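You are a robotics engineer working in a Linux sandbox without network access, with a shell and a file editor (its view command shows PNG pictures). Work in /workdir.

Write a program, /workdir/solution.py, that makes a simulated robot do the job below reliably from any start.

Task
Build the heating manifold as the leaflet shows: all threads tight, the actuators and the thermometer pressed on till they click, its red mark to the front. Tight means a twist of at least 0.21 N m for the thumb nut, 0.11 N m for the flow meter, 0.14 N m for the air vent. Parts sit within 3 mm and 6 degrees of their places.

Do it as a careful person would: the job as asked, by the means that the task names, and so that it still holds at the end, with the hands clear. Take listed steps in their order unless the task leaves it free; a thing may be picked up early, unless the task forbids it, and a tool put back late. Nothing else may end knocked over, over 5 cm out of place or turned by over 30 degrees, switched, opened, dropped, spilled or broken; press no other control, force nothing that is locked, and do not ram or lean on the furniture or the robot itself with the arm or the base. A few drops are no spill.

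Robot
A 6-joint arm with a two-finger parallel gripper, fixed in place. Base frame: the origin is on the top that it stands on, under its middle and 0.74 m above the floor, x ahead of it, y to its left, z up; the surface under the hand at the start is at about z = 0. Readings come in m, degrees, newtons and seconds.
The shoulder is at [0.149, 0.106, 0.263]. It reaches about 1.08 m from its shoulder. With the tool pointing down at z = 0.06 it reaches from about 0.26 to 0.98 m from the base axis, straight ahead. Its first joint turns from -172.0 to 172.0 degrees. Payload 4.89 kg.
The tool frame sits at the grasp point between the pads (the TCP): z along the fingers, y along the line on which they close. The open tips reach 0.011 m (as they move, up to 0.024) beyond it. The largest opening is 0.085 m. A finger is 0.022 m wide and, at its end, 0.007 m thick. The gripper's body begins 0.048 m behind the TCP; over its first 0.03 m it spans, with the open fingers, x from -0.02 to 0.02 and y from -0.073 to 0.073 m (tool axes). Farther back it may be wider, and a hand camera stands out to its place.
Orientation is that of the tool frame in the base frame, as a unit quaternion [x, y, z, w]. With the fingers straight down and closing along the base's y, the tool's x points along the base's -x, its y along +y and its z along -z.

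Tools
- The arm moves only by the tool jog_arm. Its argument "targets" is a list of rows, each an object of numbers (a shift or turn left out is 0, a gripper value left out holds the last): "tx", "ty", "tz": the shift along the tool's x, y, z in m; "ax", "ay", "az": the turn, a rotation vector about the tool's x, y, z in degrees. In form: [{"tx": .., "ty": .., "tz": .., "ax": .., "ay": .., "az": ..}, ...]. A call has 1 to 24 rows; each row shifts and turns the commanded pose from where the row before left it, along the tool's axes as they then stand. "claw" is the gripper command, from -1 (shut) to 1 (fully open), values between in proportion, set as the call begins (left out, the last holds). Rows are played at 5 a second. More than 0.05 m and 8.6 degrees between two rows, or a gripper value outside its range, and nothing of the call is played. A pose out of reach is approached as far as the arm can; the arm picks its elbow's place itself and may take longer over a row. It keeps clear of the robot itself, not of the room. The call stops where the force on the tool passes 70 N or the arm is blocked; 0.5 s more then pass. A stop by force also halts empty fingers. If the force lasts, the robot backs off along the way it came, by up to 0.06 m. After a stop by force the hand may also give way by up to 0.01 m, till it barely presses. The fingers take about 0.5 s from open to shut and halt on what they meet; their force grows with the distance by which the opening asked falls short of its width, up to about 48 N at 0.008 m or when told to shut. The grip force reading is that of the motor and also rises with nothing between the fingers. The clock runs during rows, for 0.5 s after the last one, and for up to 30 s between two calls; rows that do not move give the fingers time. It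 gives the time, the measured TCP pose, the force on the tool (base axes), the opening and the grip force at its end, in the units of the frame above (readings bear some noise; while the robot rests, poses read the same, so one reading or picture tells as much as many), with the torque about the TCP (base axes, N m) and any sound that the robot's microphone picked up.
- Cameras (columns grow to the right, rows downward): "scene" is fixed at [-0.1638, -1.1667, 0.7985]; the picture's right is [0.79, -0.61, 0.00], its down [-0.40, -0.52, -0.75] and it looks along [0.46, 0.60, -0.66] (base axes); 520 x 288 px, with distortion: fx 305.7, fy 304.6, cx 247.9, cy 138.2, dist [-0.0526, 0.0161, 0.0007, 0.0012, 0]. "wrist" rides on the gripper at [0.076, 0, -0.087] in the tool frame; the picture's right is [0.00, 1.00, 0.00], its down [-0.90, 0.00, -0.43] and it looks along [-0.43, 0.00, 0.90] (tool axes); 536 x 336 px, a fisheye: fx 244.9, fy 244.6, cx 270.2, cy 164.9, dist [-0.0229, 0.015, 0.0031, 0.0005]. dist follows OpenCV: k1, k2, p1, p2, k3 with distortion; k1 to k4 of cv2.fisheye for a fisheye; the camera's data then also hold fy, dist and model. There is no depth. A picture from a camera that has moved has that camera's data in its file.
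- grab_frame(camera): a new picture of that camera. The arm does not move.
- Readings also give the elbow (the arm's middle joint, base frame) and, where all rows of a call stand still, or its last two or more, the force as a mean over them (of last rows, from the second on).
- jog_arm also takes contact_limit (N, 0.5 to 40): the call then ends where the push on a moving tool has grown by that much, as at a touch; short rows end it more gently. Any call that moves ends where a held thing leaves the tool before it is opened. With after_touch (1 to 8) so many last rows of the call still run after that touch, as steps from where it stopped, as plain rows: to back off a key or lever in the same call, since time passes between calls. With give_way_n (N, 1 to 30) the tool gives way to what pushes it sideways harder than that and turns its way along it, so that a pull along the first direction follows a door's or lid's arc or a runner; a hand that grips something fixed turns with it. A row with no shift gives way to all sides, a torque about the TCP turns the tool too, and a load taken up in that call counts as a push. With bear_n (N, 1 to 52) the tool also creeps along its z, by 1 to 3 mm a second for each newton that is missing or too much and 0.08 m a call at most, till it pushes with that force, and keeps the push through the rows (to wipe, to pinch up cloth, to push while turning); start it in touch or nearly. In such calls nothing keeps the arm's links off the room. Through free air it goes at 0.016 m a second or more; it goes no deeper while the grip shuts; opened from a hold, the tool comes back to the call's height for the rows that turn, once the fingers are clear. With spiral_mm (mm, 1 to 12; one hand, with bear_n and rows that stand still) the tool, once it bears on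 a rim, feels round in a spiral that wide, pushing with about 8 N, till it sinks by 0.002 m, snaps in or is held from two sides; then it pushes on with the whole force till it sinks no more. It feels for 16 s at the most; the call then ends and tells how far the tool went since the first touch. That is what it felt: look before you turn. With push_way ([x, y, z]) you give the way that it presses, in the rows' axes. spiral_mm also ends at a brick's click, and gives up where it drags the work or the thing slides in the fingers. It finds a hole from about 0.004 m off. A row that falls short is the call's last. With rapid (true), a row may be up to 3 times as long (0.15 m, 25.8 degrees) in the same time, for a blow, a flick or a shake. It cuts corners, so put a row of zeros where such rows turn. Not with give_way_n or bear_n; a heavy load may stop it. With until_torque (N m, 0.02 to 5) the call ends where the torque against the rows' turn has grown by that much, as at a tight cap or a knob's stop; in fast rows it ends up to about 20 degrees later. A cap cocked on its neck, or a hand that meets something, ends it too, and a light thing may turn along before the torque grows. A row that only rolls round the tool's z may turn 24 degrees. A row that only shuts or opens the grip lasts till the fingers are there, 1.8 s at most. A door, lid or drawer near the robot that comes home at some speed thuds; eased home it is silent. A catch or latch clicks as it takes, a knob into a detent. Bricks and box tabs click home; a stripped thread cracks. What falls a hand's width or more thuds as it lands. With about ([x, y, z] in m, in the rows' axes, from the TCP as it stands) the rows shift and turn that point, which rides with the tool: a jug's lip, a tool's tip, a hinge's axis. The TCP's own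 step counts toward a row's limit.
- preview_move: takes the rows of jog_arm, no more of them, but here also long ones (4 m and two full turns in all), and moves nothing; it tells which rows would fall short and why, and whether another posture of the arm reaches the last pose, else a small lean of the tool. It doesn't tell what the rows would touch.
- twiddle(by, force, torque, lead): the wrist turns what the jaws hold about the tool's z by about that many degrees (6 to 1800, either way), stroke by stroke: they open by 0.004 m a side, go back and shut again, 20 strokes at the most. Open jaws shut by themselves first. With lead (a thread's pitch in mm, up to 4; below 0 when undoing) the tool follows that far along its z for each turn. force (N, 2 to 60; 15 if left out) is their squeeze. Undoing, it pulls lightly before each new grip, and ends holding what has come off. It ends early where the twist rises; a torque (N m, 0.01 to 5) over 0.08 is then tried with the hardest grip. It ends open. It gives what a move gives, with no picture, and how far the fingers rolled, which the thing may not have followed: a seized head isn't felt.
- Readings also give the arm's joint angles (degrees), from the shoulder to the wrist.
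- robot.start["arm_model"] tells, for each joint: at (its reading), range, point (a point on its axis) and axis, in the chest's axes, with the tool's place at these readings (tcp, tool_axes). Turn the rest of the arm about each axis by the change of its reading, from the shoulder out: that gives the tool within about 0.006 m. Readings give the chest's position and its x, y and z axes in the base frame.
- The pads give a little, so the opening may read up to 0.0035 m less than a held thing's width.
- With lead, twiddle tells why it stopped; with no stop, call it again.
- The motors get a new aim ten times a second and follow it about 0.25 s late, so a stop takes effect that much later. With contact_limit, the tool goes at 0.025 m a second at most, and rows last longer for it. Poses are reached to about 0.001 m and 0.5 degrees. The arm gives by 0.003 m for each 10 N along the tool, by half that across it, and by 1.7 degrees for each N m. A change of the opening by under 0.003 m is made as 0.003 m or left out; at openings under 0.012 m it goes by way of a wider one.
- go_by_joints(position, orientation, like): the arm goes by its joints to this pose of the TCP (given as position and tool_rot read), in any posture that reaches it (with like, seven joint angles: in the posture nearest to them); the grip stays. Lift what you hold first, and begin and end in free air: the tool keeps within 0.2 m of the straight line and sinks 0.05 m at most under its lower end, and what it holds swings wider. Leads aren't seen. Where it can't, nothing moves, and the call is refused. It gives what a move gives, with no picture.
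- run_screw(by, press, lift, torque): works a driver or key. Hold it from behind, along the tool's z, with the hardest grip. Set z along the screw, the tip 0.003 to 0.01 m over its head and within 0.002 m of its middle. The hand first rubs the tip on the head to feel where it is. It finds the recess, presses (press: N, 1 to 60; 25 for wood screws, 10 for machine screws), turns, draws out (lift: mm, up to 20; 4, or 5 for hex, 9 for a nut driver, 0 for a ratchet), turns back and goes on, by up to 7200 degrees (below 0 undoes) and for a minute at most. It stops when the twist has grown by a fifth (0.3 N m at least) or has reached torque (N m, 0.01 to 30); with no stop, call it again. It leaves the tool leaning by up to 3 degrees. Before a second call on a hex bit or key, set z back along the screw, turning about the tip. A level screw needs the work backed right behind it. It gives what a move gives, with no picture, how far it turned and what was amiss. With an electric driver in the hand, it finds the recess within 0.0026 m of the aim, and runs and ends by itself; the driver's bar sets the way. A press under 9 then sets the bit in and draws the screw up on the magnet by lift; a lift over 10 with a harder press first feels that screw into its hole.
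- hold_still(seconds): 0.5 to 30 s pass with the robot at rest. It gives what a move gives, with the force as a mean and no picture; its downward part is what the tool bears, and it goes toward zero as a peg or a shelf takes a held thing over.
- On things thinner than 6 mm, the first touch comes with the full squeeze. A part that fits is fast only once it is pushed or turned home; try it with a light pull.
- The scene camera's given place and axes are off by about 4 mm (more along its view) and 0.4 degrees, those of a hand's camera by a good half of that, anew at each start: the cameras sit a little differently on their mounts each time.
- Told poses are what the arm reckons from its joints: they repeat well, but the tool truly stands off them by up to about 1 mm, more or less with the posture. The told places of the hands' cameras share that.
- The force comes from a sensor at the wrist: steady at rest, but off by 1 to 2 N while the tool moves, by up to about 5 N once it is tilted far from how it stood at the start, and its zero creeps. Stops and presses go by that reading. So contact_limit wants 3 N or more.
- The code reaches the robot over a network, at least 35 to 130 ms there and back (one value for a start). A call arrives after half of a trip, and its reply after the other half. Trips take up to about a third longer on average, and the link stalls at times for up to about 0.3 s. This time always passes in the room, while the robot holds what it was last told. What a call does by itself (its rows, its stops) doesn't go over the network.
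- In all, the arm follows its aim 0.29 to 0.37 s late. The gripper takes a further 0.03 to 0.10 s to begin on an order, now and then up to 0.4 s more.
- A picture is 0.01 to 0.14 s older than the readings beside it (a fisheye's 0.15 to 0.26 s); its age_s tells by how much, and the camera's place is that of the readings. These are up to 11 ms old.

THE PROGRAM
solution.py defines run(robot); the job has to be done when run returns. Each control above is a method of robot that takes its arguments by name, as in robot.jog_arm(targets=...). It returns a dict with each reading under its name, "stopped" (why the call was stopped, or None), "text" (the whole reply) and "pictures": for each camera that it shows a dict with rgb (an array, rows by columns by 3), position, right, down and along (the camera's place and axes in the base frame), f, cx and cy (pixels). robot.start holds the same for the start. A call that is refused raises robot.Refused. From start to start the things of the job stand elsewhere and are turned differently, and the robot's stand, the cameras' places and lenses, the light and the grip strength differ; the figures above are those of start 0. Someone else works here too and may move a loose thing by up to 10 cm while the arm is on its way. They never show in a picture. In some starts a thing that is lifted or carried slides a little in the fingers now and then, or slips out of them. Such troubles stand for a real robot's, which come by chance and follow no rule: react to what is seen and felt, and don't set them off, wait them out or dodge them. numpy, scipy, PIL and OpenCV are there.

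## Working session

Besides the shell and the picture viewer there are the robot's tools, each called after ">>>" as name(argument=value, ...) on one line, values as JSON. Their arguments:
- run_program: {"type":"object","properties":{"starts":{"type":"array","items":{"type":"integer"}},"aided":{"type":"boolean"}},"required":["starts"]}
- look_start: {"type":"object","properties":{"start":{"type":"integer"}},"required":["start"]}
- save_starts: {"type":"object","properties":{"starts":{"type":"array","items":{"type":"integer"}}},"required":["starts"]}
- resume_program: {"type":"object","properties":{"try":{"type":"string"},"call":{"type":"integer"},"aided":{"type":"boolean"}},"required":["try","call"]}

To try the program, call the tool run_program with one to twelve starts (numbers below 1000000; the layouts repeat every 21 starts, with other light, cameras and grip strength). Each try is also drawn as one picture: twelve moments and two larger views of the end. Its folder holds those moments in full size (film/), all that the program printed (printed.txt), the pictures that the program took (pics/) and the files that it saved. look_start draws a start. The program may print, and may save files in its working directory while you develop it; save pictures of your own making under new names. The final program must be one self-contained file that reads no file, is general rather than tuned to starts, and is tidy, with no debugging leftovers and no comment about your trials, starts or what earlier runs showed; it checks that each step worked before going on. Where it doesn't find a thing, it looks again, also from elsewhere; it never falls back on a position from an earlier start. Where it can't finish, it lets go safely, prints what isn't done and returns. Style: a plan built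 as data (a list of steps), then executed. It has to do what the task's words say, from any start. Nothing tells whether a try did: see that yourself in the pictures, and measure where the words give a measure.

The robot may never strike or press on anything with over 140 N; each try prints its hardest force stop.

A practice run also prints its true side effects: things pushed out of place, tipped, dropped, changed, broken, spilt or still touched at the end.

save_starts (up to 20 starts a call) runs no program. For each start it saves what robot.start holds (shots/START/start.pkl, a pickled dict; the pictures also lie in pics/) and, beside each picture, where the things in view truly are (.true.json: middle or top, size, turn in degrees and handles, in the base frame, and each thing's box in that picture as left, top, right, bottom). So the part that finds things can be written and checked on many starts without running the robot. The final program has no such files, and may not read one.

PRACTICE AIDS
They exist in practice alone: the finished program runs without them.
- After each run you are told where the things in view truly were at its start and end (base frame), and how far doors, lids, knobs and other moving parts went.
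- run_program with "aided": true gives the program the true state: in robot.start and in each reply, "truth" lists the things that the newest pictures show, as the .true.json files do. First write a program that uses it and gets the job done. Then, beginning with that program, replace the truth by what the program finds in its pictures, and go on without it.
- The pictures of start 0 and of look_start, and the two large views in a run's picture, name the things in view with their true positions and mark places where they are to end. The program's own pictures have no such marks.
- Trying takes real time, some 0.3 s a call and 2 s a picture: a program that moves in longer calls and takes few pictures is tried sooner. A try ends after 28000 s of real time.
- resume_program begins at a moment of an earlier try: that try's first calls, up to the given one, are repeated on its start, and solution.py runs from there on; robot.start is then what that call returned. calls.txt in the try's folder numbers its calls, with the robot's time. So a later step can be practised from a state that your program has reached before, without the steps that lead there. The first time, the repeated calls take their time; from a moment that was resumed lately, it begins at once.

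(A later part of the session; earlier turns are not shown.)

```bash
cd /workdir && cat src/30_vision.py
```

```text
# ---------------------------------------------------------------- seeing

GLARE = 230


class View:
    """A picture with its camera. mount corrects the camera's told place, in the camera's axes, and gains its colour cast."""

    def __init__(self, picture, mount, gains, tool, opening):
        self.rgb = picture["rgb"]
        u, _, v = np.linalg.svd(np.array([picture["right"], picture["down"], picture["along"]], float).T)
        self.told = pose(np.array(picture["position"]) * 1000, u @ v)
        self.focal = np.array([picture["f"], picture["fy"]], float)
        self.centre = np.array([picture["cx"], picture["cy"]], float)
        self.lens = np.array(picture["dist"], float)
        self.tool, self.of_changes = tool, False
        self.remount(mount)
        self.usable = self._usable(opening)
        self.rebalance(gains)

    def remount(self, mount):
        self.T = self.told @ mount
        self.eye = self.T[:3, 3]

    def rebalance(self, gains):
        r, g, b = cv2.split(np.float32(np.minimum(self.rgb * gains, 255)))
        self.tones = np.dstack([0.3 * r + 0.55 * g + 0.15 * b, 1.2 * (r - g), 1.5 * (g - b)])
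        self.dimness = 10 + 0.3 * np.median(self.tones[self.usable > 0, 0])
        scale = np.float32(self.usable / (self.tones[..., 0] + self.dimness))[..., None]
        self.slopes = [cv2.Sobel(self.tones, -1, dx, 1 - dx, scale=1 / 8) * scale for dx in (1, 0)]
        self.paints = self._paints(*(cv2.GaussianBlur(c, (0, 0), 0.6) for c in (r, g, b)))
        steepest = cv2.dilate(np.linalg.norm(np.dstack(self.slopes), axis=-1), np.ones((7, 7)))
        self.crisp = np.clip(steepest / 0.04 - 0.5, 0, 1)[..., None]  # a glare on the wood is grey too, but has no edges
        self.may_be = self.paints.copy()  # brass in a glare shows white
        self.may_be[..., BRASS] = np.maximum(self.paints[..., BRASS], np.clip((self.tones[..., 0] - GLARE) / 30 + 1, 0, 0.8))

    def _usable(self, opening):
        """Pixels that show the room, not the lens's rim or the hand."""
        mask = np.zeros(self.rgb.shape[:2], np.uint8)
        mask[3:-3, 3:-3] = 1
        v, u = np.indices(mask.shape)
        mask[np.hypot(u - self.centre[0], v - self.centre[1]) > 1.04 * self.focal[0]] = 0
        mask[self.shadow(placed(hand_solids(opening, with_camera=False), self.tool))] = 0
        return mask

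    def shadow(self, solids):
        """The pixels that some solids take up."""
        mask = np.zeros(self.rgb.shape[:2], np.uint8)
        for solid in solids:
            corners = self.project(apply(solid.at, solid.skin(max(12, np.max(solid.high - solid.low) / 8))))
            cv2.fillConvexPoly(mask, cv2.convexHull(np.round(corners).astype(np.int32)), 1)
        return cv2.dilate(mask, np.ones((5, 5), np.uint8)) > 0

    def _usual(self, image, share):
        """What an image of values from 0 to 1 mostly is around each pixel, but at least a share of what it is on wood."""
        wood = max(np.percentile(image[self.usable > 0], 70), 0.2)
        coarse = np.where(self.usable > 0, image, wood)[2::4, 2::4]
        around = cv2.medianBlur(np.uint8(np.clip(coarse, 0, 1) * 255), 25).astype(np.float32) / 255
        return np.maximum(cv2.resize(around, image.shape[::-1]), share * wood)

    def _paints(self, r, g, b):
        """How surely each pixel is red, blue, brass or grey (white and black too), as against the wood around it."""
        warmth, light = (r - b) / (r + 12), r / 255
        wood = self._usual(warmth, 0.6)
        red = np.clip(((r - g) / (r + 12) - 0.6 * wood - 0.15) / 0.15, 0, 1)
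        blue = np.clip(((b - r) / (b + 12) - 0.15) / 0.15, 0, 1)
        brass = np.clip(((g - b) / (g + 12) - 0.7 * wood - 0.11) / 0.12, 0, 1 - red)
        grey = np.maximum((0.85 - warmth / wood) / 0.35, (0.55 - light / self._usual(light, 0.2)) / 0.15)
        return np.dstack([red, blue, brass, np.clip(grey, 0, (1 - red - brass) * (1 - blue))]).astype(np.float32)

    def without(self, earlier, distance):
        """This view with its colours blanked wherever an earlier one from the same place shows the same."""
        rays = self.rays(np.dstack(np.indices(self.usable.shape)[::-1]))
        old = earlier.sample(earlier.tones, earlier.project(self.eye + distance * rays)).reshape(self.tones.shape)
        off = np.linalg.norm(self.tones - np.clip(self.tones, cv2.erode(old, None), cv2.dilate(old, None)), axis=-1) / (old[..., 0] + self.dimness)
        view = copy.copy(self)
        view.of_changes, view.changed = True, cv2.morphologyEx(np.float32(cv2.medianBlur(off, 3) > 0.06), cv2.MORPH_CLOSE, np.ones((5, 5)))
        view.alike = self.usable * (1 - view.changed) * (old[..., 0] < GLARE)
        view.paints = view.may_be = self.may_be * view.changed[..., None]
        return view

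    def looks_on(self, block, frame):
        """The pixels whose rays meet the top of a block."""
        v, u = np.mgrid[2:self.rgb.shape[0]:4, 2:self.rgb.shape[1]:4]
        rays = self.rays(np.c_[u.ravel(), v.ravel()]) @ frame[:3, :3]
        hit = np.isfinite(block.entry(apply(inverse(frame), self.eye), rays, 10.0))
        return cv2.resize(np.uint8(hit.reshape(u.shape)), self.rgb.shape[1::-1], interpolation=cv2.INTER_NEAREST)

    def project(self, points, T=None):
        T = self.T if T is None else T
        x, y, z = np.moveaxis((points - T[:3, 3]) @ T[:3, :3], -1, 0)
        k, r = self.lens, np.hypot(x, y) + 1e-9
        a = np.minimum(np.arctan2(r, z), 1.5)
        a2 = a * a
        scale = a * (1 + a2 * (k[0] + a2 * (k[1] + a2 * (k[2] + a2 * k[3])))) / r
        return np.stack([x * scale, y * scale], -1) * self.focal + self.centre

    def rays(self, pixels):
        plain = ((np.asarray(pixels, float) - self.centre) / self.focal).reshape(-1, 1, 2)
        plain = cv2.fisheye.undistortPoints(plain, np.eye(3), self.lens).reshape(-1, 2)
        return unit(np.c_[plain, np.ones(len(plain))]) @ self.T[:3, :3].T

    def sample(self, image, pixels):
        """The image's values at an array of pixel positions (0 outside)."""
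        where = np.asarray(pixels, np.float32).reshape(-1, 2)
        count = len(where)
        where = np.vstack([where, np.zeros((-count % 512 or 512, 2), np.float32)]).reshape(-1, 512, 2)
        values = cv2.remap(image, where, None, cv2.INTER_LINEAR)
        return values.reshape(-1, *image.shape[2:])[:count].reshape(np.shape(pixels)[:-1] + image.shape[2:])

    def shows(self, points):
        return self.sample(self.usable, self.project(points)) > 0


class Outline:
    """The edges of a model that one view should show, and how strong the picture's edges are near them."""
    STEP = 0.5

    def __init__(self, view, solids, T, reach, gap, cover=()):
        self.view = view
        eye = apply(inverse(T), view.eye)
        points, tangents = [], []
        for solid in solids:
            if solid.drawn:
                p, t = solid.edges(apply(inverse(solid.at), eye), gap)
                points.append(apply(solid.at, p))
                tangents.append(t @ solid.at[:3, :3].T)
        points, tangents = np.vstack(points), np.vstack(tangents)
        keep = np.flatnonzero(view.shows(apply(T, points)))
        rays, depth = unit(points[keep] - eye), np.linalg.norm(points[keep] - eye, axis=1)
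        seen = first_hit(solids, eye, rays, 0.15)[0] > depth - 0.5
        seen &= first_hit(cover, view.eye, rays @ T[:3, :3].T, -1.0)[0] > depth - 4
        self.keep = keep = keep[seen]
        self.points = points[keep]
        self.pixels = view.project(apply(T, self.points))
        along = unit(view.project(apply(T, self.points + 0.1 * tangents[keep])) - self.pixels)
        self.normals = along[:, ::-1] * (1, -1)
        self.offsets = np.arange(-reach, reach + 0.01, self.STEP)
        across = np.arange(-reach - 0.5, reach + 0.51, self.STEP)
        grid = self.pixels[:, None] + across[:, None] * self.normals[:, None]
        tones = sum(view.sample(view.tones, grid + side * along[:, None]) for side in (-1, 0, 1)) / 3
        self.change = np.linalg.norm(tones[:, 2:] - tones[:, :-2], axis=-1) / (tones[:, 1:-1, 0] + view.dimness)
        self.change *= view.sample(view.usable, grid[:, 1:-1])

    def misses(self, T, camera=None):
        """How far, across the edges, the model at T lies from where this outline was drawn."""
        return np.sum((self.view.project(apply(T, self.points), camera) - self.pixels) * self.normals, -1)

    def merits(self, T, shifts):
        """For each shift of the model at T, how much of the outline then lies on edges of the picture."""
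        pixels = self.view.project(apply(T, self.points) + shifts[:, None])
        across = sum(self.view.sample(self.view.slopes[k], pixels) * self.normals[:, k, None] for k in (0, 1))
        change = np.sum(across ** 2, axis=-1)
        return np.sum(change / (change + 0.1 ** 2), axis=1)

    def peaks(self):
        """The picture's edges on each normal: their offsets and weights (0 where there is none)."""
        before, here, after = self.change[:, :-2], self.change[:, 1:-1], self.change[:, 2:]
        bend = np.minimum(before - 2 * here + after, -1e-6)
        offsets = self.offsets[1:-1] + self.STEP * np.clip(0.5 * (before - after) / bend, -0.5, 0.5)
        return offsets, (here > before) * (here >= after) * here ** 2 / (here ** 2 + 0.05 ** 2)

    def matches(self, misses, width):
        """The edge that each point is drawn to from where it lies now, and the weight of that match."""
        offsets, weights = self.peaks()
        weights = weights * np.exp(-0.5 * ((offsets - misses[:, None]) / width) ** 2)
        rows, best = np.arange(len(weights)), weights.argmax(1)
        return offsets[rows, best], weights[rows, best]


def solve(outlines, misses_of, sigma, widths, start=None):
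    """Finds the parameters that lay the outlines on the pictures' edges.

    misses_of(x) gives each outline's misses; sigma is how far each parameter may be from start."""
    sigma = np.asarray(sigma, float)
    free = np.flatnonzero(sigma)
    start = np.zeros(len(sigma)) if start is None else start
    x, now = np.zeros(len(sigma)), np.concatenate(misses_of(np.zeros(len(sigma))))
    slopes = np.stack([(np.concatenate(misses_of(np.eye(len(sigma))[k] * 0.05)) - now) / 0.05 for k in free], 1)
    for width in widths:
        misses = misses_of(x)
        found = [outline.matches(m, width) for outline, m in zip(outlines, misses)]
        errors = np.concatenate([f[0] for f in found]) - np.concatenate(misses)
        weights = np.concatenate([f[1] for f in found])
        prior = sigma[free] ** -2.0
        normal = slopes.T @ (weights[:, None] * slopes) + np.diag(prior)
        x[free] += np.linalg.solve(normal, slopes.T @ (weights * errors) - prior * (x - start)[free])
    return x


def calibrate(views, T):
    """Fits the plate's place and the camera's true mount together, from views at several rolls."""
    mount = np.eye(4)
    for reach, widths in ((7, (4, 3, 2)), (3, (1.5, 1, 1)), (2, (0.8, 0.7, 0.6))):
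        outlines = [Outline(view, PLATE.solids, T, reach, 3) for view in views]

        def misses_of(x):
            return [outline.misses(nudged(T, x[:6]), view.T @ nudged(np.eye(4), x[6:12] + np.r_[x[12 + 3 * k:15 + 3 * k], 0, 0, 0]))
                    for k, (view, outline) in enumerate(zip(views, outlines))]

        told = np.r_[np.zeros(6), -mount[:3, 3], -turn_of(mount[:3, :3]), np.zeros(3 * len(views))]
        x = solve(outlines, misses_of, [5, 5, 0.1, 0, 0, 1] + [1, 1, 1, 0.1, 0.1, 0.1] + [0.08] * 3 * len(views), widths, told)
        T, mount = nudged(T, x[:6]), mount @ nudged(np.eye(4), x[6:12])
        for view in views:
            view.remount(mount)
    return T, mount


def white_balance(views, T):
    """The gains for red, green and blue that give the plate at T its own grey."""
    points = apply(T, np.mgrid[-60:61:5, -80:81:5, 16:17].reshape(3, -1).T)
    colours = np.vstack([view.sample(view.rgb, view.project(points))[view.shows(points)] for view in views]) + 0.5
    colours = colours[colours.max(1) <= np.percentile(colours.max(1), 60)]
    gains = (0.96, 1, 1.025) / np.mean(colours / colours[:, 1:2], axis=0)
    return gains / gains.min()


class Sighting:
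    """Lays the model of one kind of part on some views, near a given place."""

    def __init__(self, views, kind, near, others, most=2):
        self.kind, self.others, self.gap = kind, others, 4 if kind.long else 2.5
        middle = apply(near, kind.middle)
        shares = {view: view.shows(apply(near, kind.halo[::7])).mean() for view in views}
        views = [view for view in views if shares[view] > 0.3]
        self.views = sorted(views, key=lambda view: np.sum((view.eye - middle) ** 2 * (2, 2, 1)) / shares[view] ** 3 / (1 + view.of_changes))[:most]
        self.covers = [others.in_line(view.eye, middle, kind.radius + 10) for view in self.views]

    def _outlines(self, T, reach):
        return [Outline(view, self.kind.solids, T, reach, self.gap, cover) for view, cover in zip(self.views, self.covers)]

    def fit(self, T, sigma, reaches=(6, 2.5), axes=np.eye(3)):
        """The pose near T that suits the pictures' edges; sigma holds three shifts and three turns in the given axes."""
        middle, total = pose(self.kind.middle), np.zeros(6)
        for reach in reaches if self.views else ():
            def moved(x):
                return nudged(T @ middle, np.r_[axes @ x[:3], axes @ x[3:]]) @ inverse(middle)

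            outlines = self._outlines(T, reach)
            x = solve(outlines, lambda x: [o.misses(moved(x)) for o in outlines], sigma, reach * np.array([0.55, 0.4, 0.3]), -total)
            T, total = moved(x), total + x
        return T

    def likeliest(self, T, shifts, count):
        """T at those few of some shifts where the pictures have the most edges along the part's."""
        merits, picks = sum((outline.merits(T, shifts) for outline in self._outlines(T, 1)), -1e-6 * np.linalg.norm(shifts, axis=1)), []
        for _ in range(count):
            picks.append(shifts[merits.argmax()])
            merits[np.linalg.norm(shifts - picks[-1], axis=1) < 1.9] = -1
        return [shifted(T, shift) for shift in picks]

    def settle(self, T, sigma, reach):
        """The best fit within some reach of T on its level."""
        starts = self.likeliest(T, lattice((-reach, reach), (-reach, reach), (0, 0)), 3)
        return max((self.fit(start, sigma, (3, 2)) for start in starts), key=self.score)

    def sweep(self, T, reach):
        """As settle, for something large whose turn is only roughly known."""
        coarse, shifts = copy.copy(self), 3 * lattice((-reach // 3, reach // 3), (-reach // 3, reach // 3), (0, 0))
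        coarse.gap = 16
        starts = [coarse.likeliest(T @ flat(0, 0, 0, yaw), shifts, 1)[0] for yaw in range(-16, 17, 2)]
        return max((coarse.fit(start, (3, 3, 0, 0, 0, 2), (4, 2.5)) for start in starts), key=coarse.edge_match)

    def _colour_match(self, T, shifts):
        """For each shift of T: how well the part's colours fill its shape and end at its border."""
        right, judged = 0.0, 10.0
        points, middle = apply(T, self.kind.probes), apply(T, self.kind.middle)
        for view, cover in zip(self.views, self.covers):
            eye, rays = apply(inverse(T), view.eye), unit(points - view.eye)
            depth, index = first_hit(self.kind.solids, eye, rays @ T[:3, :3], 0.8)
            around = first_hit(self.kind.solids, eye, rays @ T[:3, :3], -2.0)[1] < 0
            counts = (around | (index >= 0)) & (self.kind.paints[index] != ANY) & (first_hit(cover, view.eye, rays)[0] >= depth - 4)
            pixels = view.project(points[counts]) + (view.project(middle + shifts) - view.project(middle))[:, None]
            seen = view.sample(view.usable, pixels)
            inside, outside = (seen * view.sample(paints, pixels)[:, np.arange(counts.sum()), self.kind.paints[index[counts]]]
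                               for paints in (view.may_be, view.paints))
            right = right + inside @ ~around[counts]
            judged = judged + (0.2 + 0.8 * seen) @ ~around[counts] + outside @ around[counts]
        return right / judged * np.ones(len(shifts))

    def align(self, T, reach, axes=(X, Y)):
        """The best colour match, and the pose for it, among shifts of T along two axes."""
        steps = np.linspace(-reach, reach, 9)
        shifts = (steps[:, None, None] * axes[0] + steps[:, None] * axes[1]).reshape(-1, 3)
        match = self._colour_match(T, shifts) - 1e-3 * np.linalg.norm(shifts, axis=1)
        return match.max(), shifted(T, shifts[match.argmax()])

    def alike_share(self, T):
        """How much of what should show of the part at T is surely as it was, in a view of changes."""
        view, points = self.views[0], apply(T, self.kind.probes)
        rays = unit(points - view.eye)
        depth, index = first_hit(self.kind.solids, apply(inverse(T), view.eye), rays @ T[:3, :3], 0.8)
        pixels = view.project(points[(index >= 0) & (first_hit(self.covers[0], view.eye, rays)[0] >= depth - 4)])
        alike, changed = (view.sample(image, pixels).sum() for image in (view.alike, view.changed * view.usable))
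        return alike / (alike + changed + 0.1 * len(pixels) + 1)

    def edge_match(self, T):
        """How well the pictures show the part's edges at T, from 0 to 1."""
        return np.concatenate([[0.0] * 3] + [o.matches(np.zeros(len(o.points)), 0.7)[1] for o in self._outlines(T, 2)]).mean()

    def score(self, T):
        """How well the views bear the part out at T, from 0 to 1, by its colours and its edges."""
        return (self._colour_match(T, np.zeros((1, 3)))[0] + self.edge_match(T)) / 2

    def score_by_edges(self, T):
        """As score, with the edges counting for more than the colours."""
        return (self.score(T) + self.edge_match(T)) / 2


def fit_held(view, kind, T, tip):
    """The pose of a held part that was at T, but may have slid or tipped between the fingers."""
    sighting, axes = Sighting([view], kind, T, Crowd(ROBOT_STAND)), view.tool[:3, :3]
    pivot, found = view.tool @ pose(Z * (tip - 4)), []
    for by in (0, -6, 6, -13, 13):
        tipped = pivot @ pose(R=turn(Y * by)) @ inverse(pivot) @ T
        for start in [tipped] + sighting.likeliest(tipped, lattice((-7, 7), (-1, 1), (-5, 15)) @ axes.T, 3):
            fitted = sighting.fit(start, (1, 0.7, 1, 0.1, 0.7, 0.1), (3, 2), axes)
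            x, _, z = (start - tipped)[:3, 3] @ axes
            found.append((sighting.edge_match(fitted) - 0.015 * abs(x) - 0.015 * min(abs(z), 4) - 0.1 * (by != 0), fitted))
    return max(found, key=lambda pair: pair[0])[1]


def toward_mark(view, T):
    """The thermometer's pose, turned about its stem so that x points from the hub to the red mark; None if they don't show."""
    grid = np.dstack(np.mgrid[-18:18.1:0.25, -18:18.1:0.25])
    points = apply(T, np.dstack([grid, grid[..., 0] * 0 + THERMOMETER.hold[2]]))
    tones = view.sample(view.tones, view.project(points))
    light, red = tones[..., 0], tones[..., 1] / (tones[..., 0] + view.dimness)

    def within(point, radius):
        return np.linalg.norm(grid - point, axis=-1) < radius

    def blob(image, size, where, radius):
        smooth = cv2.GaussianBlur(image, (0, 0), 4 * size) * where
        weights = np.maximum(image - smooth.max() / 2, 0) * within(grid.reshape(-1, 2)[smooth.argmax()], radius) + 1e-9
        return np.tensordot(weights, grid, 2) / weights.sum(), smooth.max()

    hub = blob(np.median(light) - light - np.maximum(tones[..., 1], 0), 0.8, within(0, 5), 2.5)[0]
    mark, redness = blob(red - np.median(red), 1.5, within(hub, 14) & ~within(hub, 7), 7.5)
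    if redness < 0.06 or abs(np.linalg.norm(mark - hub) - 11) > 1.5 or not view.shows(points[within(mark, 4)]).all():
        return None
    return T @ flat(0, 0, 0, heading(mark - hub))


class Chart:
    """The colours that views agree on over a level of some frame; with crisp, only those near an edge."""

    def __init__(self, views, weights, frame, extent, height, cell, crisp=False):
        self.frame, self.height, self.cell = frame, height, cell
        self.xs, self.ys = np.meshgrid(np.arange(*extent[0], cell), np.arange(*extent[1], cell), indexing="ij")
        points = apply(frame, np.dstack([self.xs, self.ys, self.xs * 0 + height]))
        total, seen = 0.0, 0.01
        for view, weight in zip(views, weights):
            pixels = view.project(points).astype(np.float32)
            steep = unit(np.float32(view.eye - points))[..., 2:] ** 5
            weight = cv2.remap(weight, pixels, None, cv2.INTER_NEAREST) * steep
            paints = cv2.remap(view.paints * view.crisp if crisp else view.paints, pixels, None, cv2.INTER_LINEAR)
            total, seen = total + weight * paints, seen + weight
        self.paints = total / seen

    def spots(self, paint):
        """Small patches of one colour, as rows of score, x, y, z and yaw."""
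        near, wide = (cv2.GaussianBlur(self.paints[..., paint], (0, 0), size / self.cell) for size in (10, 25))
        scores = near - wide
        i, j = np.nonzero((scores > 0.1) & (scores >= cv2.dilate(scores, np.ones((5, 5)))))
        return np.c_[scores[i, j], self.xs[i, j], self.ys[i, j], i * 0 + self.height, i * 0]

    def shapes(self, kind):
        """Places and turns where the colours suit a long part seen from above, as rows like those of spots."""
        top = kind.halo[kind.halo[:, 2] == kind.halo[:, 2].max()]
        probes = np.vstack([top * (0.93, 0.75, 1), top[::2] * (1.1, 1.3, 1)])
        index = first_hit(kind.solids, Z * 5000, unit(probes - Z * 5000))[1]
        groups = np.where(index < 0, -1, kind.paints[index])
        worth = [(-1 if g < 0 else 1 if g == kind.paint else 0.4) / np.sum(groups == g) for g in groups]
        pad, size = math.ceil(1.4 * kind.radius / self.cell), math.ceil(20 / self.cell)
        level = np.pad(self.paints, ((pad, pad), (pad, pad), (0, 1)))
        i, j = np.nonzero(cv2.blur(self.paints[..., kind.paint] + self.paints[..., BRASS], (size, size)) > 0.5)
        cells = np.ravel_multi_index((i, j, 0 * i), level.shape)[:, None]
        found = []
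        for yaw in range(0, kind.symmetry, 6):
            di, dj = np.round(probes @ turn(Z * yaw)[:2].T / self.cell).astype(int).T + pad
            scores = level.take(cells + np.ravel_multi_index((di, dj, kind.paints[index]), level.shape)) @ np.float32(worth)
            found.append(np.c_[scores, self.xs[i, j], self.ys[i, j], i * 0 + self.height, i * 0 + yaw][scores > 0.2])
        return np.vstack(found)

    def best(self, rows, count, length=25, width=25):
        """The poses of the best rows, no two within that length and width of each other at about one height."""
        places = []
        while len(rows) and len(places) < count:
            row = rows[rows[:, 0].argmax()]
            places.append(self.frame @ flat(*row[1:]))
            rows = rows[np.any(np.abs((rows[:, 1:4] - row[1:4]) @ turn(Z * row[4])) > (length, width, 40), axis=1)]
        return places


def unexplained(view, solids, within=1):
    """For each colour, the pixels where it can't be owed to one of the solids."""
    solids = [] if view.of_changes else solids
    free = view.usable * within * ~view.shadow([solid for solid in solids if solid.paint == ANY])
    return np.dstack([free * ~view.shadow([s for s in solids if s.paint == paint]) for paint in range(ANY)]).astype(np.float32)
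```

```bash
cd /workdir && cat src/35_bench.py
```

```text
# ---------------------------------------------------------------- what lies where

SURE, LIKELY = 0.7, 0.55
ALL_FREE = (3, 3, 1.5, 6, 6, 6)


class Thing:
    """A part at the pose T. score tells how well the pictures bore that out."""

    def __init__(self, kind, T, score=1.0):
        self.kind, self.T, self.score = kind, T, score
        self.seated = self.fitted = False

    @property
    def middle(self):
        return apply(self.T, self.kind.middle)

    @property
    def tilt(self):
        return angle_between(self.T[:3, 2], Z)


def leeway(kind):
    """The bars mirror what is around them, which lowers their scores."""
    return 0.08 * (kind in BARS)


def both_ways(kind, places):
    return places + [place @ flat(0, 0, 0, 180) for place in places if kind.symmetry == 360]


def examine(method, views, kind, place, others):
    """The score and pose that a method of Bench finds for a part near place."""
    sighting = Sighting(views, kind, place @ pose(-kind.middle), others)
    return method(sighting, place) if sighting.views else (0.0, place)


def find_plate(views):
    """The bare plate's pose on the table, or None."""
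    chart = Chart(views, [unexplained(view, ROBOT_STAND) for view in views], np.eye(4), ((-300, 1100), (-1100, 1100)), 25, 8)
    best = (0.43, None)
    for place in chart.best(chart.shapes(PLATE), 5, 80, 80):
        place = shifted(place, -Z * chart.height)
        sighting = Sighting(views, PLATE, place, Crowd(ROBOT_STAND))
        for T in both_ways(PLATE, [sighting.sweep(place, 36)]):
            T = sighting.fit(T, (3, 3, 0, 0, 0, 2), (3, 2))
            best = max(best, (sighting.score_by_edges(T), T), key=lambda pair: pair[0])
    return best[1]


class Bench:
    """The kit, and the parts that have been found on and around it."""

    def __init__(self, kit):
        self.kit = kit
        self.plate, self.manifold = Thing(PLATE, kit), PLATE
        self.built, self.things, self.barred = [self.plate], [], []
        self.move_manifold(np.eye(4))

    def mark_fitted(self, thing):
        thing.fitted = True
        self.built.append(thing)
        self.manifold = Kind("manifold", self.manifold.solids + placed(thing.kind.solids, inverse(self.plate.T) @ thing.T), GREY, None, 360)
        self.move_manifold(np.eye(4))

    def move_manifold(self, change):
        change = flat(change[0, 3], change[1, 3], 0, heading(change[:3, 0]))
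        for thing in self.built:
            thing.T = change @ thing.T
        self.supports = Crowd(placed([BOARD, RACK] + CRADLES, self.kit) + placed(self.manifold.solids, self.plate.T))

    def track_manifold(self, view, host, held):
        """Corrects the manifold's pose, by all that shows of it and then by one part of it. Tells whether it showed well."""
        def sighting(kind, T, without):
            return Sighting([view], kind, T, Crowd(self.crowd(without + [held], floor=False).solids + placed(held.kind.solids, held.T)))

        whole = sighting(self.manifold, self.plate.T, self.built)
        starts = whole.likeliest(self.plate.T, lattice((-6, 6), (-6, 6), (0, 0)), 2) + [self.plate.T]
        T = max((whole.fit(start, (1.5, 1.5, 0, 0, 0, 0.5), (3, 2)) for start in starts), key=whole.edge_match)
        self.move_manifold(T @ inverse(self.plate.T))
        self.move_manifold(sighting(host.kind, host.T, [host]).fit(host.T, (0.5, 0.5, 0, 0, 0, 0.1), (2,)) @ inverse(host.T))
        return whole.edge_match(T) > 0.4

    def relocate_manifold(self, views):
        """Looks for the manifold up to a hand's width from where it was."""
        sighting = Sighting(views, self.manifold, self.plate.T, Crowd(ROBOT_STAND), most=1)
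        T = sighting.sweep(self.plate.T, 105)
        if sighting.edge_match(T) > 0.45:
            self.move_manifold(T @ inverse(self.plate.T))

    def allows(self, T):
        """Whether the arm reaches a tool pose, and has not failed to get to one much like it."""
        return reachable(T) and not any(alike(shifted(T, Z * (B - T)[2, 3]), B, 20, 14) for B in self.barred)

    def crowd(self, without=(), floor=True):
        solids = ROBOT_STAND + placed([LEAFLET, RACK] + CRADLES + [TABLE, BOARD] * floor, self.kit)
        for thing in [self.plate] + self.things:
            if thing not in without:
                solids = solids + placed(thing.kind.solids, thing.T)
        return Crowd(solids)

    def loose(self, kind):
        """The parts of a kind that are still to be fitted: first those on the manifold, then the most upright."""
        things = [thing for thing in self.things if thing.kind is kind and not thing.fitted]
        return sorted(things, key=lambda thing: (not thing.seated, thing.middle[2] < 70, thing.tilt // 5))

    def missing(self, wanted):
        return Counter(wanted) - Counter(thing.kind for thing in self.things)

    def ground(self, points):
        """The height of what lies under each point of a part."""
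        return self.supports.tops(points, max(points[:, 2].mean() + 8, RACK.high[2] + 1))

    def free_spots(self, radius, crowd):
        """Frames over level places with room for a part and the hand, the best first."""
        spots = apply(self.kit, np.mgrid[-300:260:25, -500:510:25, 0:1].reshape(3, -1).T)
        heights = np.array([self.supports.tops(spots + turn(Z * a) @ X * (radius + 15), 30) for a in range(0, 360, 30)])
        spots[:, 2] = heights[0]
        room = np.minimum(crowd.room(spots + Z * 10) - radius, 70)
        costs = 0.1 * np.abs(np.linalg.norm((spots - SHOULDER)[:, :2], axis=1) - 480) + 0.08 * np.linalg.norm(spots - self.kit[:3, 3], axis=1) - room
        good = (np.ptp(heights, axis=0) == 0) & (room > 20)
        return [pose(spot + Z * 15) for spot in spots[good][np.argsort(costs[good])] if Posture(spot + Z * 30, -Z).strain == 0]

    def free_berths(self, crowd):
        """Frames over the empty cradles and the plate's empty slots, with x along them."""
        frames = [self.kit @ pose(berth + Z * 15) for berth in BERTHS] + [self.plate.T @ flat(x, 0, 70, 90) for x in (45, -45)]
        return [frame for frame in frames if crowd.room(frame[None, :3, 3]) > 20]

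    def in_cradle(self, T):
        """Whether a bar at T is upright and lies along one of the cradles."""
        T = inverse(self.kit) @ T
        return T[2, 2] > 0.99 and abs(T[0, 0]) > 0.98 and np.abs(BERTHS[:, 1] - T[1, 3]).min() < 27

    def resting(self, kind, T):
        """T, raised or lowered till the part stands on what is under it, in the rack or in its cradle."""
        x, y = apply(inverse(self.kit), T[:3, 3])[:2]
        if T[2, 2] > 0.99 and kind.in_rack and RACK.distance(np.array([x, y, 20])) < 0:
            return shifted(T, Z * (kind.in_rack - T[2, 3]))
        if kind in BARS and self.in_cradle(T):
            return shifted(T, Z * (CRADLE_TOP - T[2, 3]))
        points = apply(T, kind.skin)
        return shifted(T, Z * np.max(self.ground(points) - points[:, 2]))

    def righted(self, kind, T):
        """Where a part that was let go at a tilt comes to stand."""
        points = apply(T, kind.skin)
        foot = points[points[:, 2] < points[:, 2].min() + 0.5].mean(0)
        return self.resting(kind, pose(foot, swing(T[:3, 2], Z)) @ shifted(T, -foot))

    def _laid(self, sighting, R, point):
        """The part turned by R and resting with its middle on the line of sight through a point."""
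        kind, eye = sighting.kind, sighting.views[0].eye
        for _ in range(2):
            T = self.resting(kind, pose(point - R @ kind.middle, R))
            point = eye + (point - eye) * (apply(T, kind.middle)[2] - eye[2]) / (point[2] - eye[2])
        return pose(point - R @ kind.middle, R)

    def _oddness(self, kind, T, others):
        """How much speaks against a part resting at T, other than upright."""
        points, tilt = apply(T, kind.skin), angle_between(T[:3, 2], Z)
        if min(tilt, 180 - tilt) < (3 if kind.long else 12):
            return 0.15
        heights, out = points[:, 2] - self.ground(points), points - apply(T, kind.middle)
        feet = out[heights < heights.min() + 2] @ unit(T[:3, 2] * (1, 1, 0))
        propped = np.ptp(self.ground(points + 5 * unit(out))) > 0 or others.clearance(points, 3) < 3
        steady = propped or feet.min() < 3 and feet.max() > -3
        rolled_over = kind.long * abs(T[2, 1] * T[2, 2])
        return 0.012 * np.clip(abs(heights.min()) - 1.2, 0, 6) + 0.1 * (not steady) + 0.15 * rolled_over

    def upright(self, sighting, place, least=0.5):
        """The score and pose of a part that stands upright with its middle showing near place."""
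        kind, R, spin = sighting.kind, place[:3, :3], 5 * sighting.kind.long
        match, T = sighting.align(self._laid(sighting, swing(R[:, 2], Z) @ R, place[:3, 3]), 16)
        if match < least:
            return 0.0, T
        T = sighting.fit(self.resting(kind, T), (6, 6, 0, 0, 0, spin), (5, 3))
        T = sighting.settle(self.resting(kind, T), (3, 3, 0, 0, 0, spin), 9)
        T = sighting.fit(self.resting(kind, T), (3, 3, 0, 0, 0, spin), (2.5,))
        in_rack = kind.in_rack and abs(T[2, 3] - kind.in_rack) < 0.1
        return sighting.score(T) + (0.08 if in_rack else 0.02), T

    def any_way(self, sighting, place):
        """As upright, for a part that may also be tilted, upside down, turned as place is or, if it is small, lie any way up."""
        kind, (score, level) = sighting.kind, self.upright(sighting, place, 0.25)
        found, point = [(score, level)], place[:3, 3]
        if score <= 0.48 * kind.long:
            return score, level
        if not kind.reversible:
            T = sighting.align(self._laid(sighting, level[:3, :3] @ turn(Y * 180), point), 12)[1]
            T = sighting.settle(self.resting(kind, T), (3, 3, 0, 0, 0, 5), 6) if kind.long else T
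            T = sighting.fit(self.resting(kind, T), (5, 5, 0, 0, 0, 5 * kind.long), (2.5,) if kind.long else (5, 3, 2.5))
            found.append((sighting.score(T), T))
        if kind.long:
            turns = [level[:3, :3] @ turn(v * side) for v in (Y * 6, Y * 14, X * 15, X * 35) for side in (-1, 1)]
        else:
            turns = [turn(Z * a) @ turn(Y * tilt) for tilt in np.arange(22.5, 91 if kind.reversible else 160, 22.5)
                     for a in spread(0, 360, 30 / math.sin(math.radians(tilt)))]
        point = (point + apply(level, kind.middle)) / 2
        rough = sorted((sighting.align(self._laid(sighting, R, point), 10) for R in turns), key=lambda pair: -pair[0])
        for T in [level, place @ pose(-kind.middle)] + [T for match, T in rough[:4 if kind.long else 6] if match > 0.45]:
            T = sighting.fit(T, ALL_FREE, (5, 3, 2))
            laid = sighting.likeliest(self._laid(sighting, T[:3, :3], apply(T, kind.middle)), lattice((-4, 4), (-4, 4), (0, 0)), 1)[0]
            for T in (sighting.fit(T, ALL_FREE, (3, 2)), sighting.fit(laid, (3, 3, 0.3, 6, 6, 6), (3, 2))):
                found.append((sighting.score(T) - self._oddness(kind, T, sighting.others), T))
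        score, T = max(found, key=lambda pair: pair[0])
        return score, T @ pose(2 * kind.middle, turn(Y * 180)) if kind.reversible and T[2, 2] < 0 else T

    def cradled(self, sighting, place):
        """As upright, for a bar in a cradle."""
        score, T = self.upright(sighting, place, 0.25) if self.in_cradle(place) else (0.0, place)
        return score * self.in_cradle(T), T

    def tumbled(self, sighting, place):
        """As upright, for a bar that may lie on any of its sides, perhaps propped up.

        The nearest view gives the line that it lies on, the others its height; then it is tried all ways round on that line."""
        kind, R, point = sighting.kind, turn(Z * heading(place[:3, 0])), place[:3, 3]
        nearest, axis = Sighting(sighting.views, kind, place, sighting.others, most=1), pose(Z * BAR_HEIGHT / 2)
        starts, beside = [place @ pose(-kind.middle)], lattice((-2, 2), (-16, 16), (0, 0)) * (20, 1.5, 0) @ R.T
        for roll in range(0, 180, 30):
            rests = (self._laid(sighting, R @ turn(Y * pitch) @ turn(X * roll), point) for pitch in range(-16, 17, 4))
            T = min(rests, key=lambda T: apply(T, kind.middle)[2])
            starts += [nearest.likeliest(nudged(T, np.r_[0, 0, 0, Z * yaw]), beside, 1)[0] for yaw in range(-12, 13, 2)]

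        def slid(T, depth):
            shifts = lattice((-20, 20), (-depth, depth))[:, None] @ np.array([3 * T[:3, 0], 4 * unit(point - nearest.views[0].eye)])
            return sighting.fit(sighting.likeliest(T, shifts[:, 0], 1)[0], (3, 3, 3, 6, 6, 6), (6, 4, 2))

        T = max((slid(T, 9 * (len(sighting.views) > 1)) for T in sorted(starts, key=nearest.edge_match)[-6:]), key=sighting.edge_match)
        alikes = (T @ axis @ pose(R=turn(Z * yaw) @ turn(X * roll)) @ inverse(axis) for yaw in (0, 180) for roll in range(0, 360, 30))
        T = max((slid(T, 0) for T in alikes), key=sighting.score_by_edges)
        return sighting.score_by_edges(T), T

    def sits(self, thing, places, views, enough):
        """Whether the views show a part at one of some places on the manifold. If so, it is noted there."""
        sighting = Sighting(views, thing.kind, places[0], self.crowd(without=[thing], floor=False))
        fits = [sighting.fit(T, (1.5, 1.5, 0, 0, 0, thing.kind.long), reaches) for T in places for reaches in ((4, 2.5), (7, 4, 2.5))]
        T = max(fits, key=sighting.score)
        thing.score = sighting.score(T)
        thing.seated = thing.score > enough - leeway(thing.kind)
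        if thing.seated:
            thing.T = T
        return thing.seated

    def newcomer(self, kind, changes):
        """The point at which a view of changes shows something new of a part's colour, in a list that may be empty."""
        points = []
        for view in changes:
            _, most, _, pixel = cv2.minMaxLoc(cv2.GaussianBlur(view.paints[..., kind.paint] * view.usable, (0, 0), 8))
            rays = view.rays([pixel])
            depth = first_hit(self.crowd().solids, view.eye, rays)[0][0]
            points += [view.eye + depth * rays[0]] * bool(most > 0.25 and depth < 600)
        return points

    def is_bare(self, thing, T, changes):
        """Whether a view of changes shows that nothing has come to where the part would be at T."""
        sighting = Sighting(changes, thing.kind, T, self.crowd(without=[thing], floor=False))
        return bool(sighting.views) and sighting.alike_share(T) > 0.55

    def refresh(self, thing, views):
        """Fits a loose part anew. False if the views don't show it there."""
        kind, others = thing.kind, self.crowd(without=[thing], floor=False)
        if thing.seated:
            there = self.sits(thing, [thing.T], views, LIKELY - 0.1)
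        else:
            method = self.any_way if kind not in BARS else self.cradled if self.in_cradle(thing.T) else self.tumbled
            thing.score, T = examine(method, views, kind, thing.T @ pose(kind.middle), others)
            there = thing.score > (LIKELY - 0.1 - leeway(kind) if np.linalg.norm(apply(T, kind.middle) - thing.middle) < 4 else LIKELY)
            thing.T = T if there else thing.T
        if there and kind is THERMOMETER:
            thing.T = next((T for T in (toward_mark(view, thing.T) for view in views[::-1]) if T is not None), thing.T)
        return there

    def search(self, views, wanted, extent=((-425, 357), (-605, 625))):
        """Adds the parts that the views show, up to the wanted number of each kind. Tells whether there were any."""
        small, found, known = [kind for kind in wanted if not kind.long], [], len(self.things)
        for kinds, method, enough, levels in ((BARS, self.cradled, LIKELY, (70,)), (BARS, self.tumbled, LIKELY, (70, 35)),
                                              ((STRAP,), self.any_way, LIKELY, (20,)),
                                              (small, self.upright, SURE, (8, 20, 45)), (small, self.any_way, LIKELY, (8, 20, 45))):
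            missing = self.missing(wanted)
            kinds = [kind for kind in kinds if missing[kind]]
            if not kinds or not views:
                continue
            others, doubtful, found = self.crowd(floor=False), found, []
            weights = [unexplained(view, others.solids, view.looks_on(TABLE, self.kit)) for view in views]
            levels += (70, 95) * any(view.of_changes for view in views)
            charts = [Chart(views, weights, self.kit, extent, z, 4, crisp=not kinds[0].long) for z in dict.fromkeys(levels)]
            for kind in kinds:
                if kind.long:
                    places = sum((chart.best(chart.shapes(kind), missing[kind] + 2, kind.radius) for chart in charts), [])
                    places = places if method == self.tumbled else both_ways(kind, places)
                else:
                    count = sum(missing[other] for other in kinds if other.paint == kind.paint) + (14 if method == self.upright else 7)
                    places = charts[0].best(np.vstack([chart.spots(kind.paint) for chart in charts]), count)
                places += [T @ pose(kind.middle) for score, T, other in doubtful
                           if other is kind and score > LIKELY - leeway(kind) and self._has_room(kind, T)][:missing[kind]]
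                found += [examine(method, views, kind, place, others) + (kind,) for place in places]
            found.sort(key=lambda entry: -entry[0])
            for score, T, kind in found:
                if score > enough - leeway(kind) and self.missing(wanted)[kind] and self._has_room(kind, T):
                    self.things.append(Thing(kind, T, score))
        return len(self.things) > known

    def _has_room(self, kind, T):
        """Whether a part at T would be clear of those already known. A ring may hang over a fitted part."""
        core = apply(T, kind.middle + 0.6 * (kind.skin - kind.middle))
        for thing in self.things:
            crowd = Crowd(placed(thing.kind.solids, thing.T))
            hangs = kind in RINGS and thing.fitted and thing.kind is not kind and crowd.clearance(apply(T, kind.skin), 0) > -3
            if not hangs and crowd.clearance(core, 1) < 0:
                return False
        return Crowd(placed(PLATE.solids, self.plate.T)).clearance(core, 1) > -2
```

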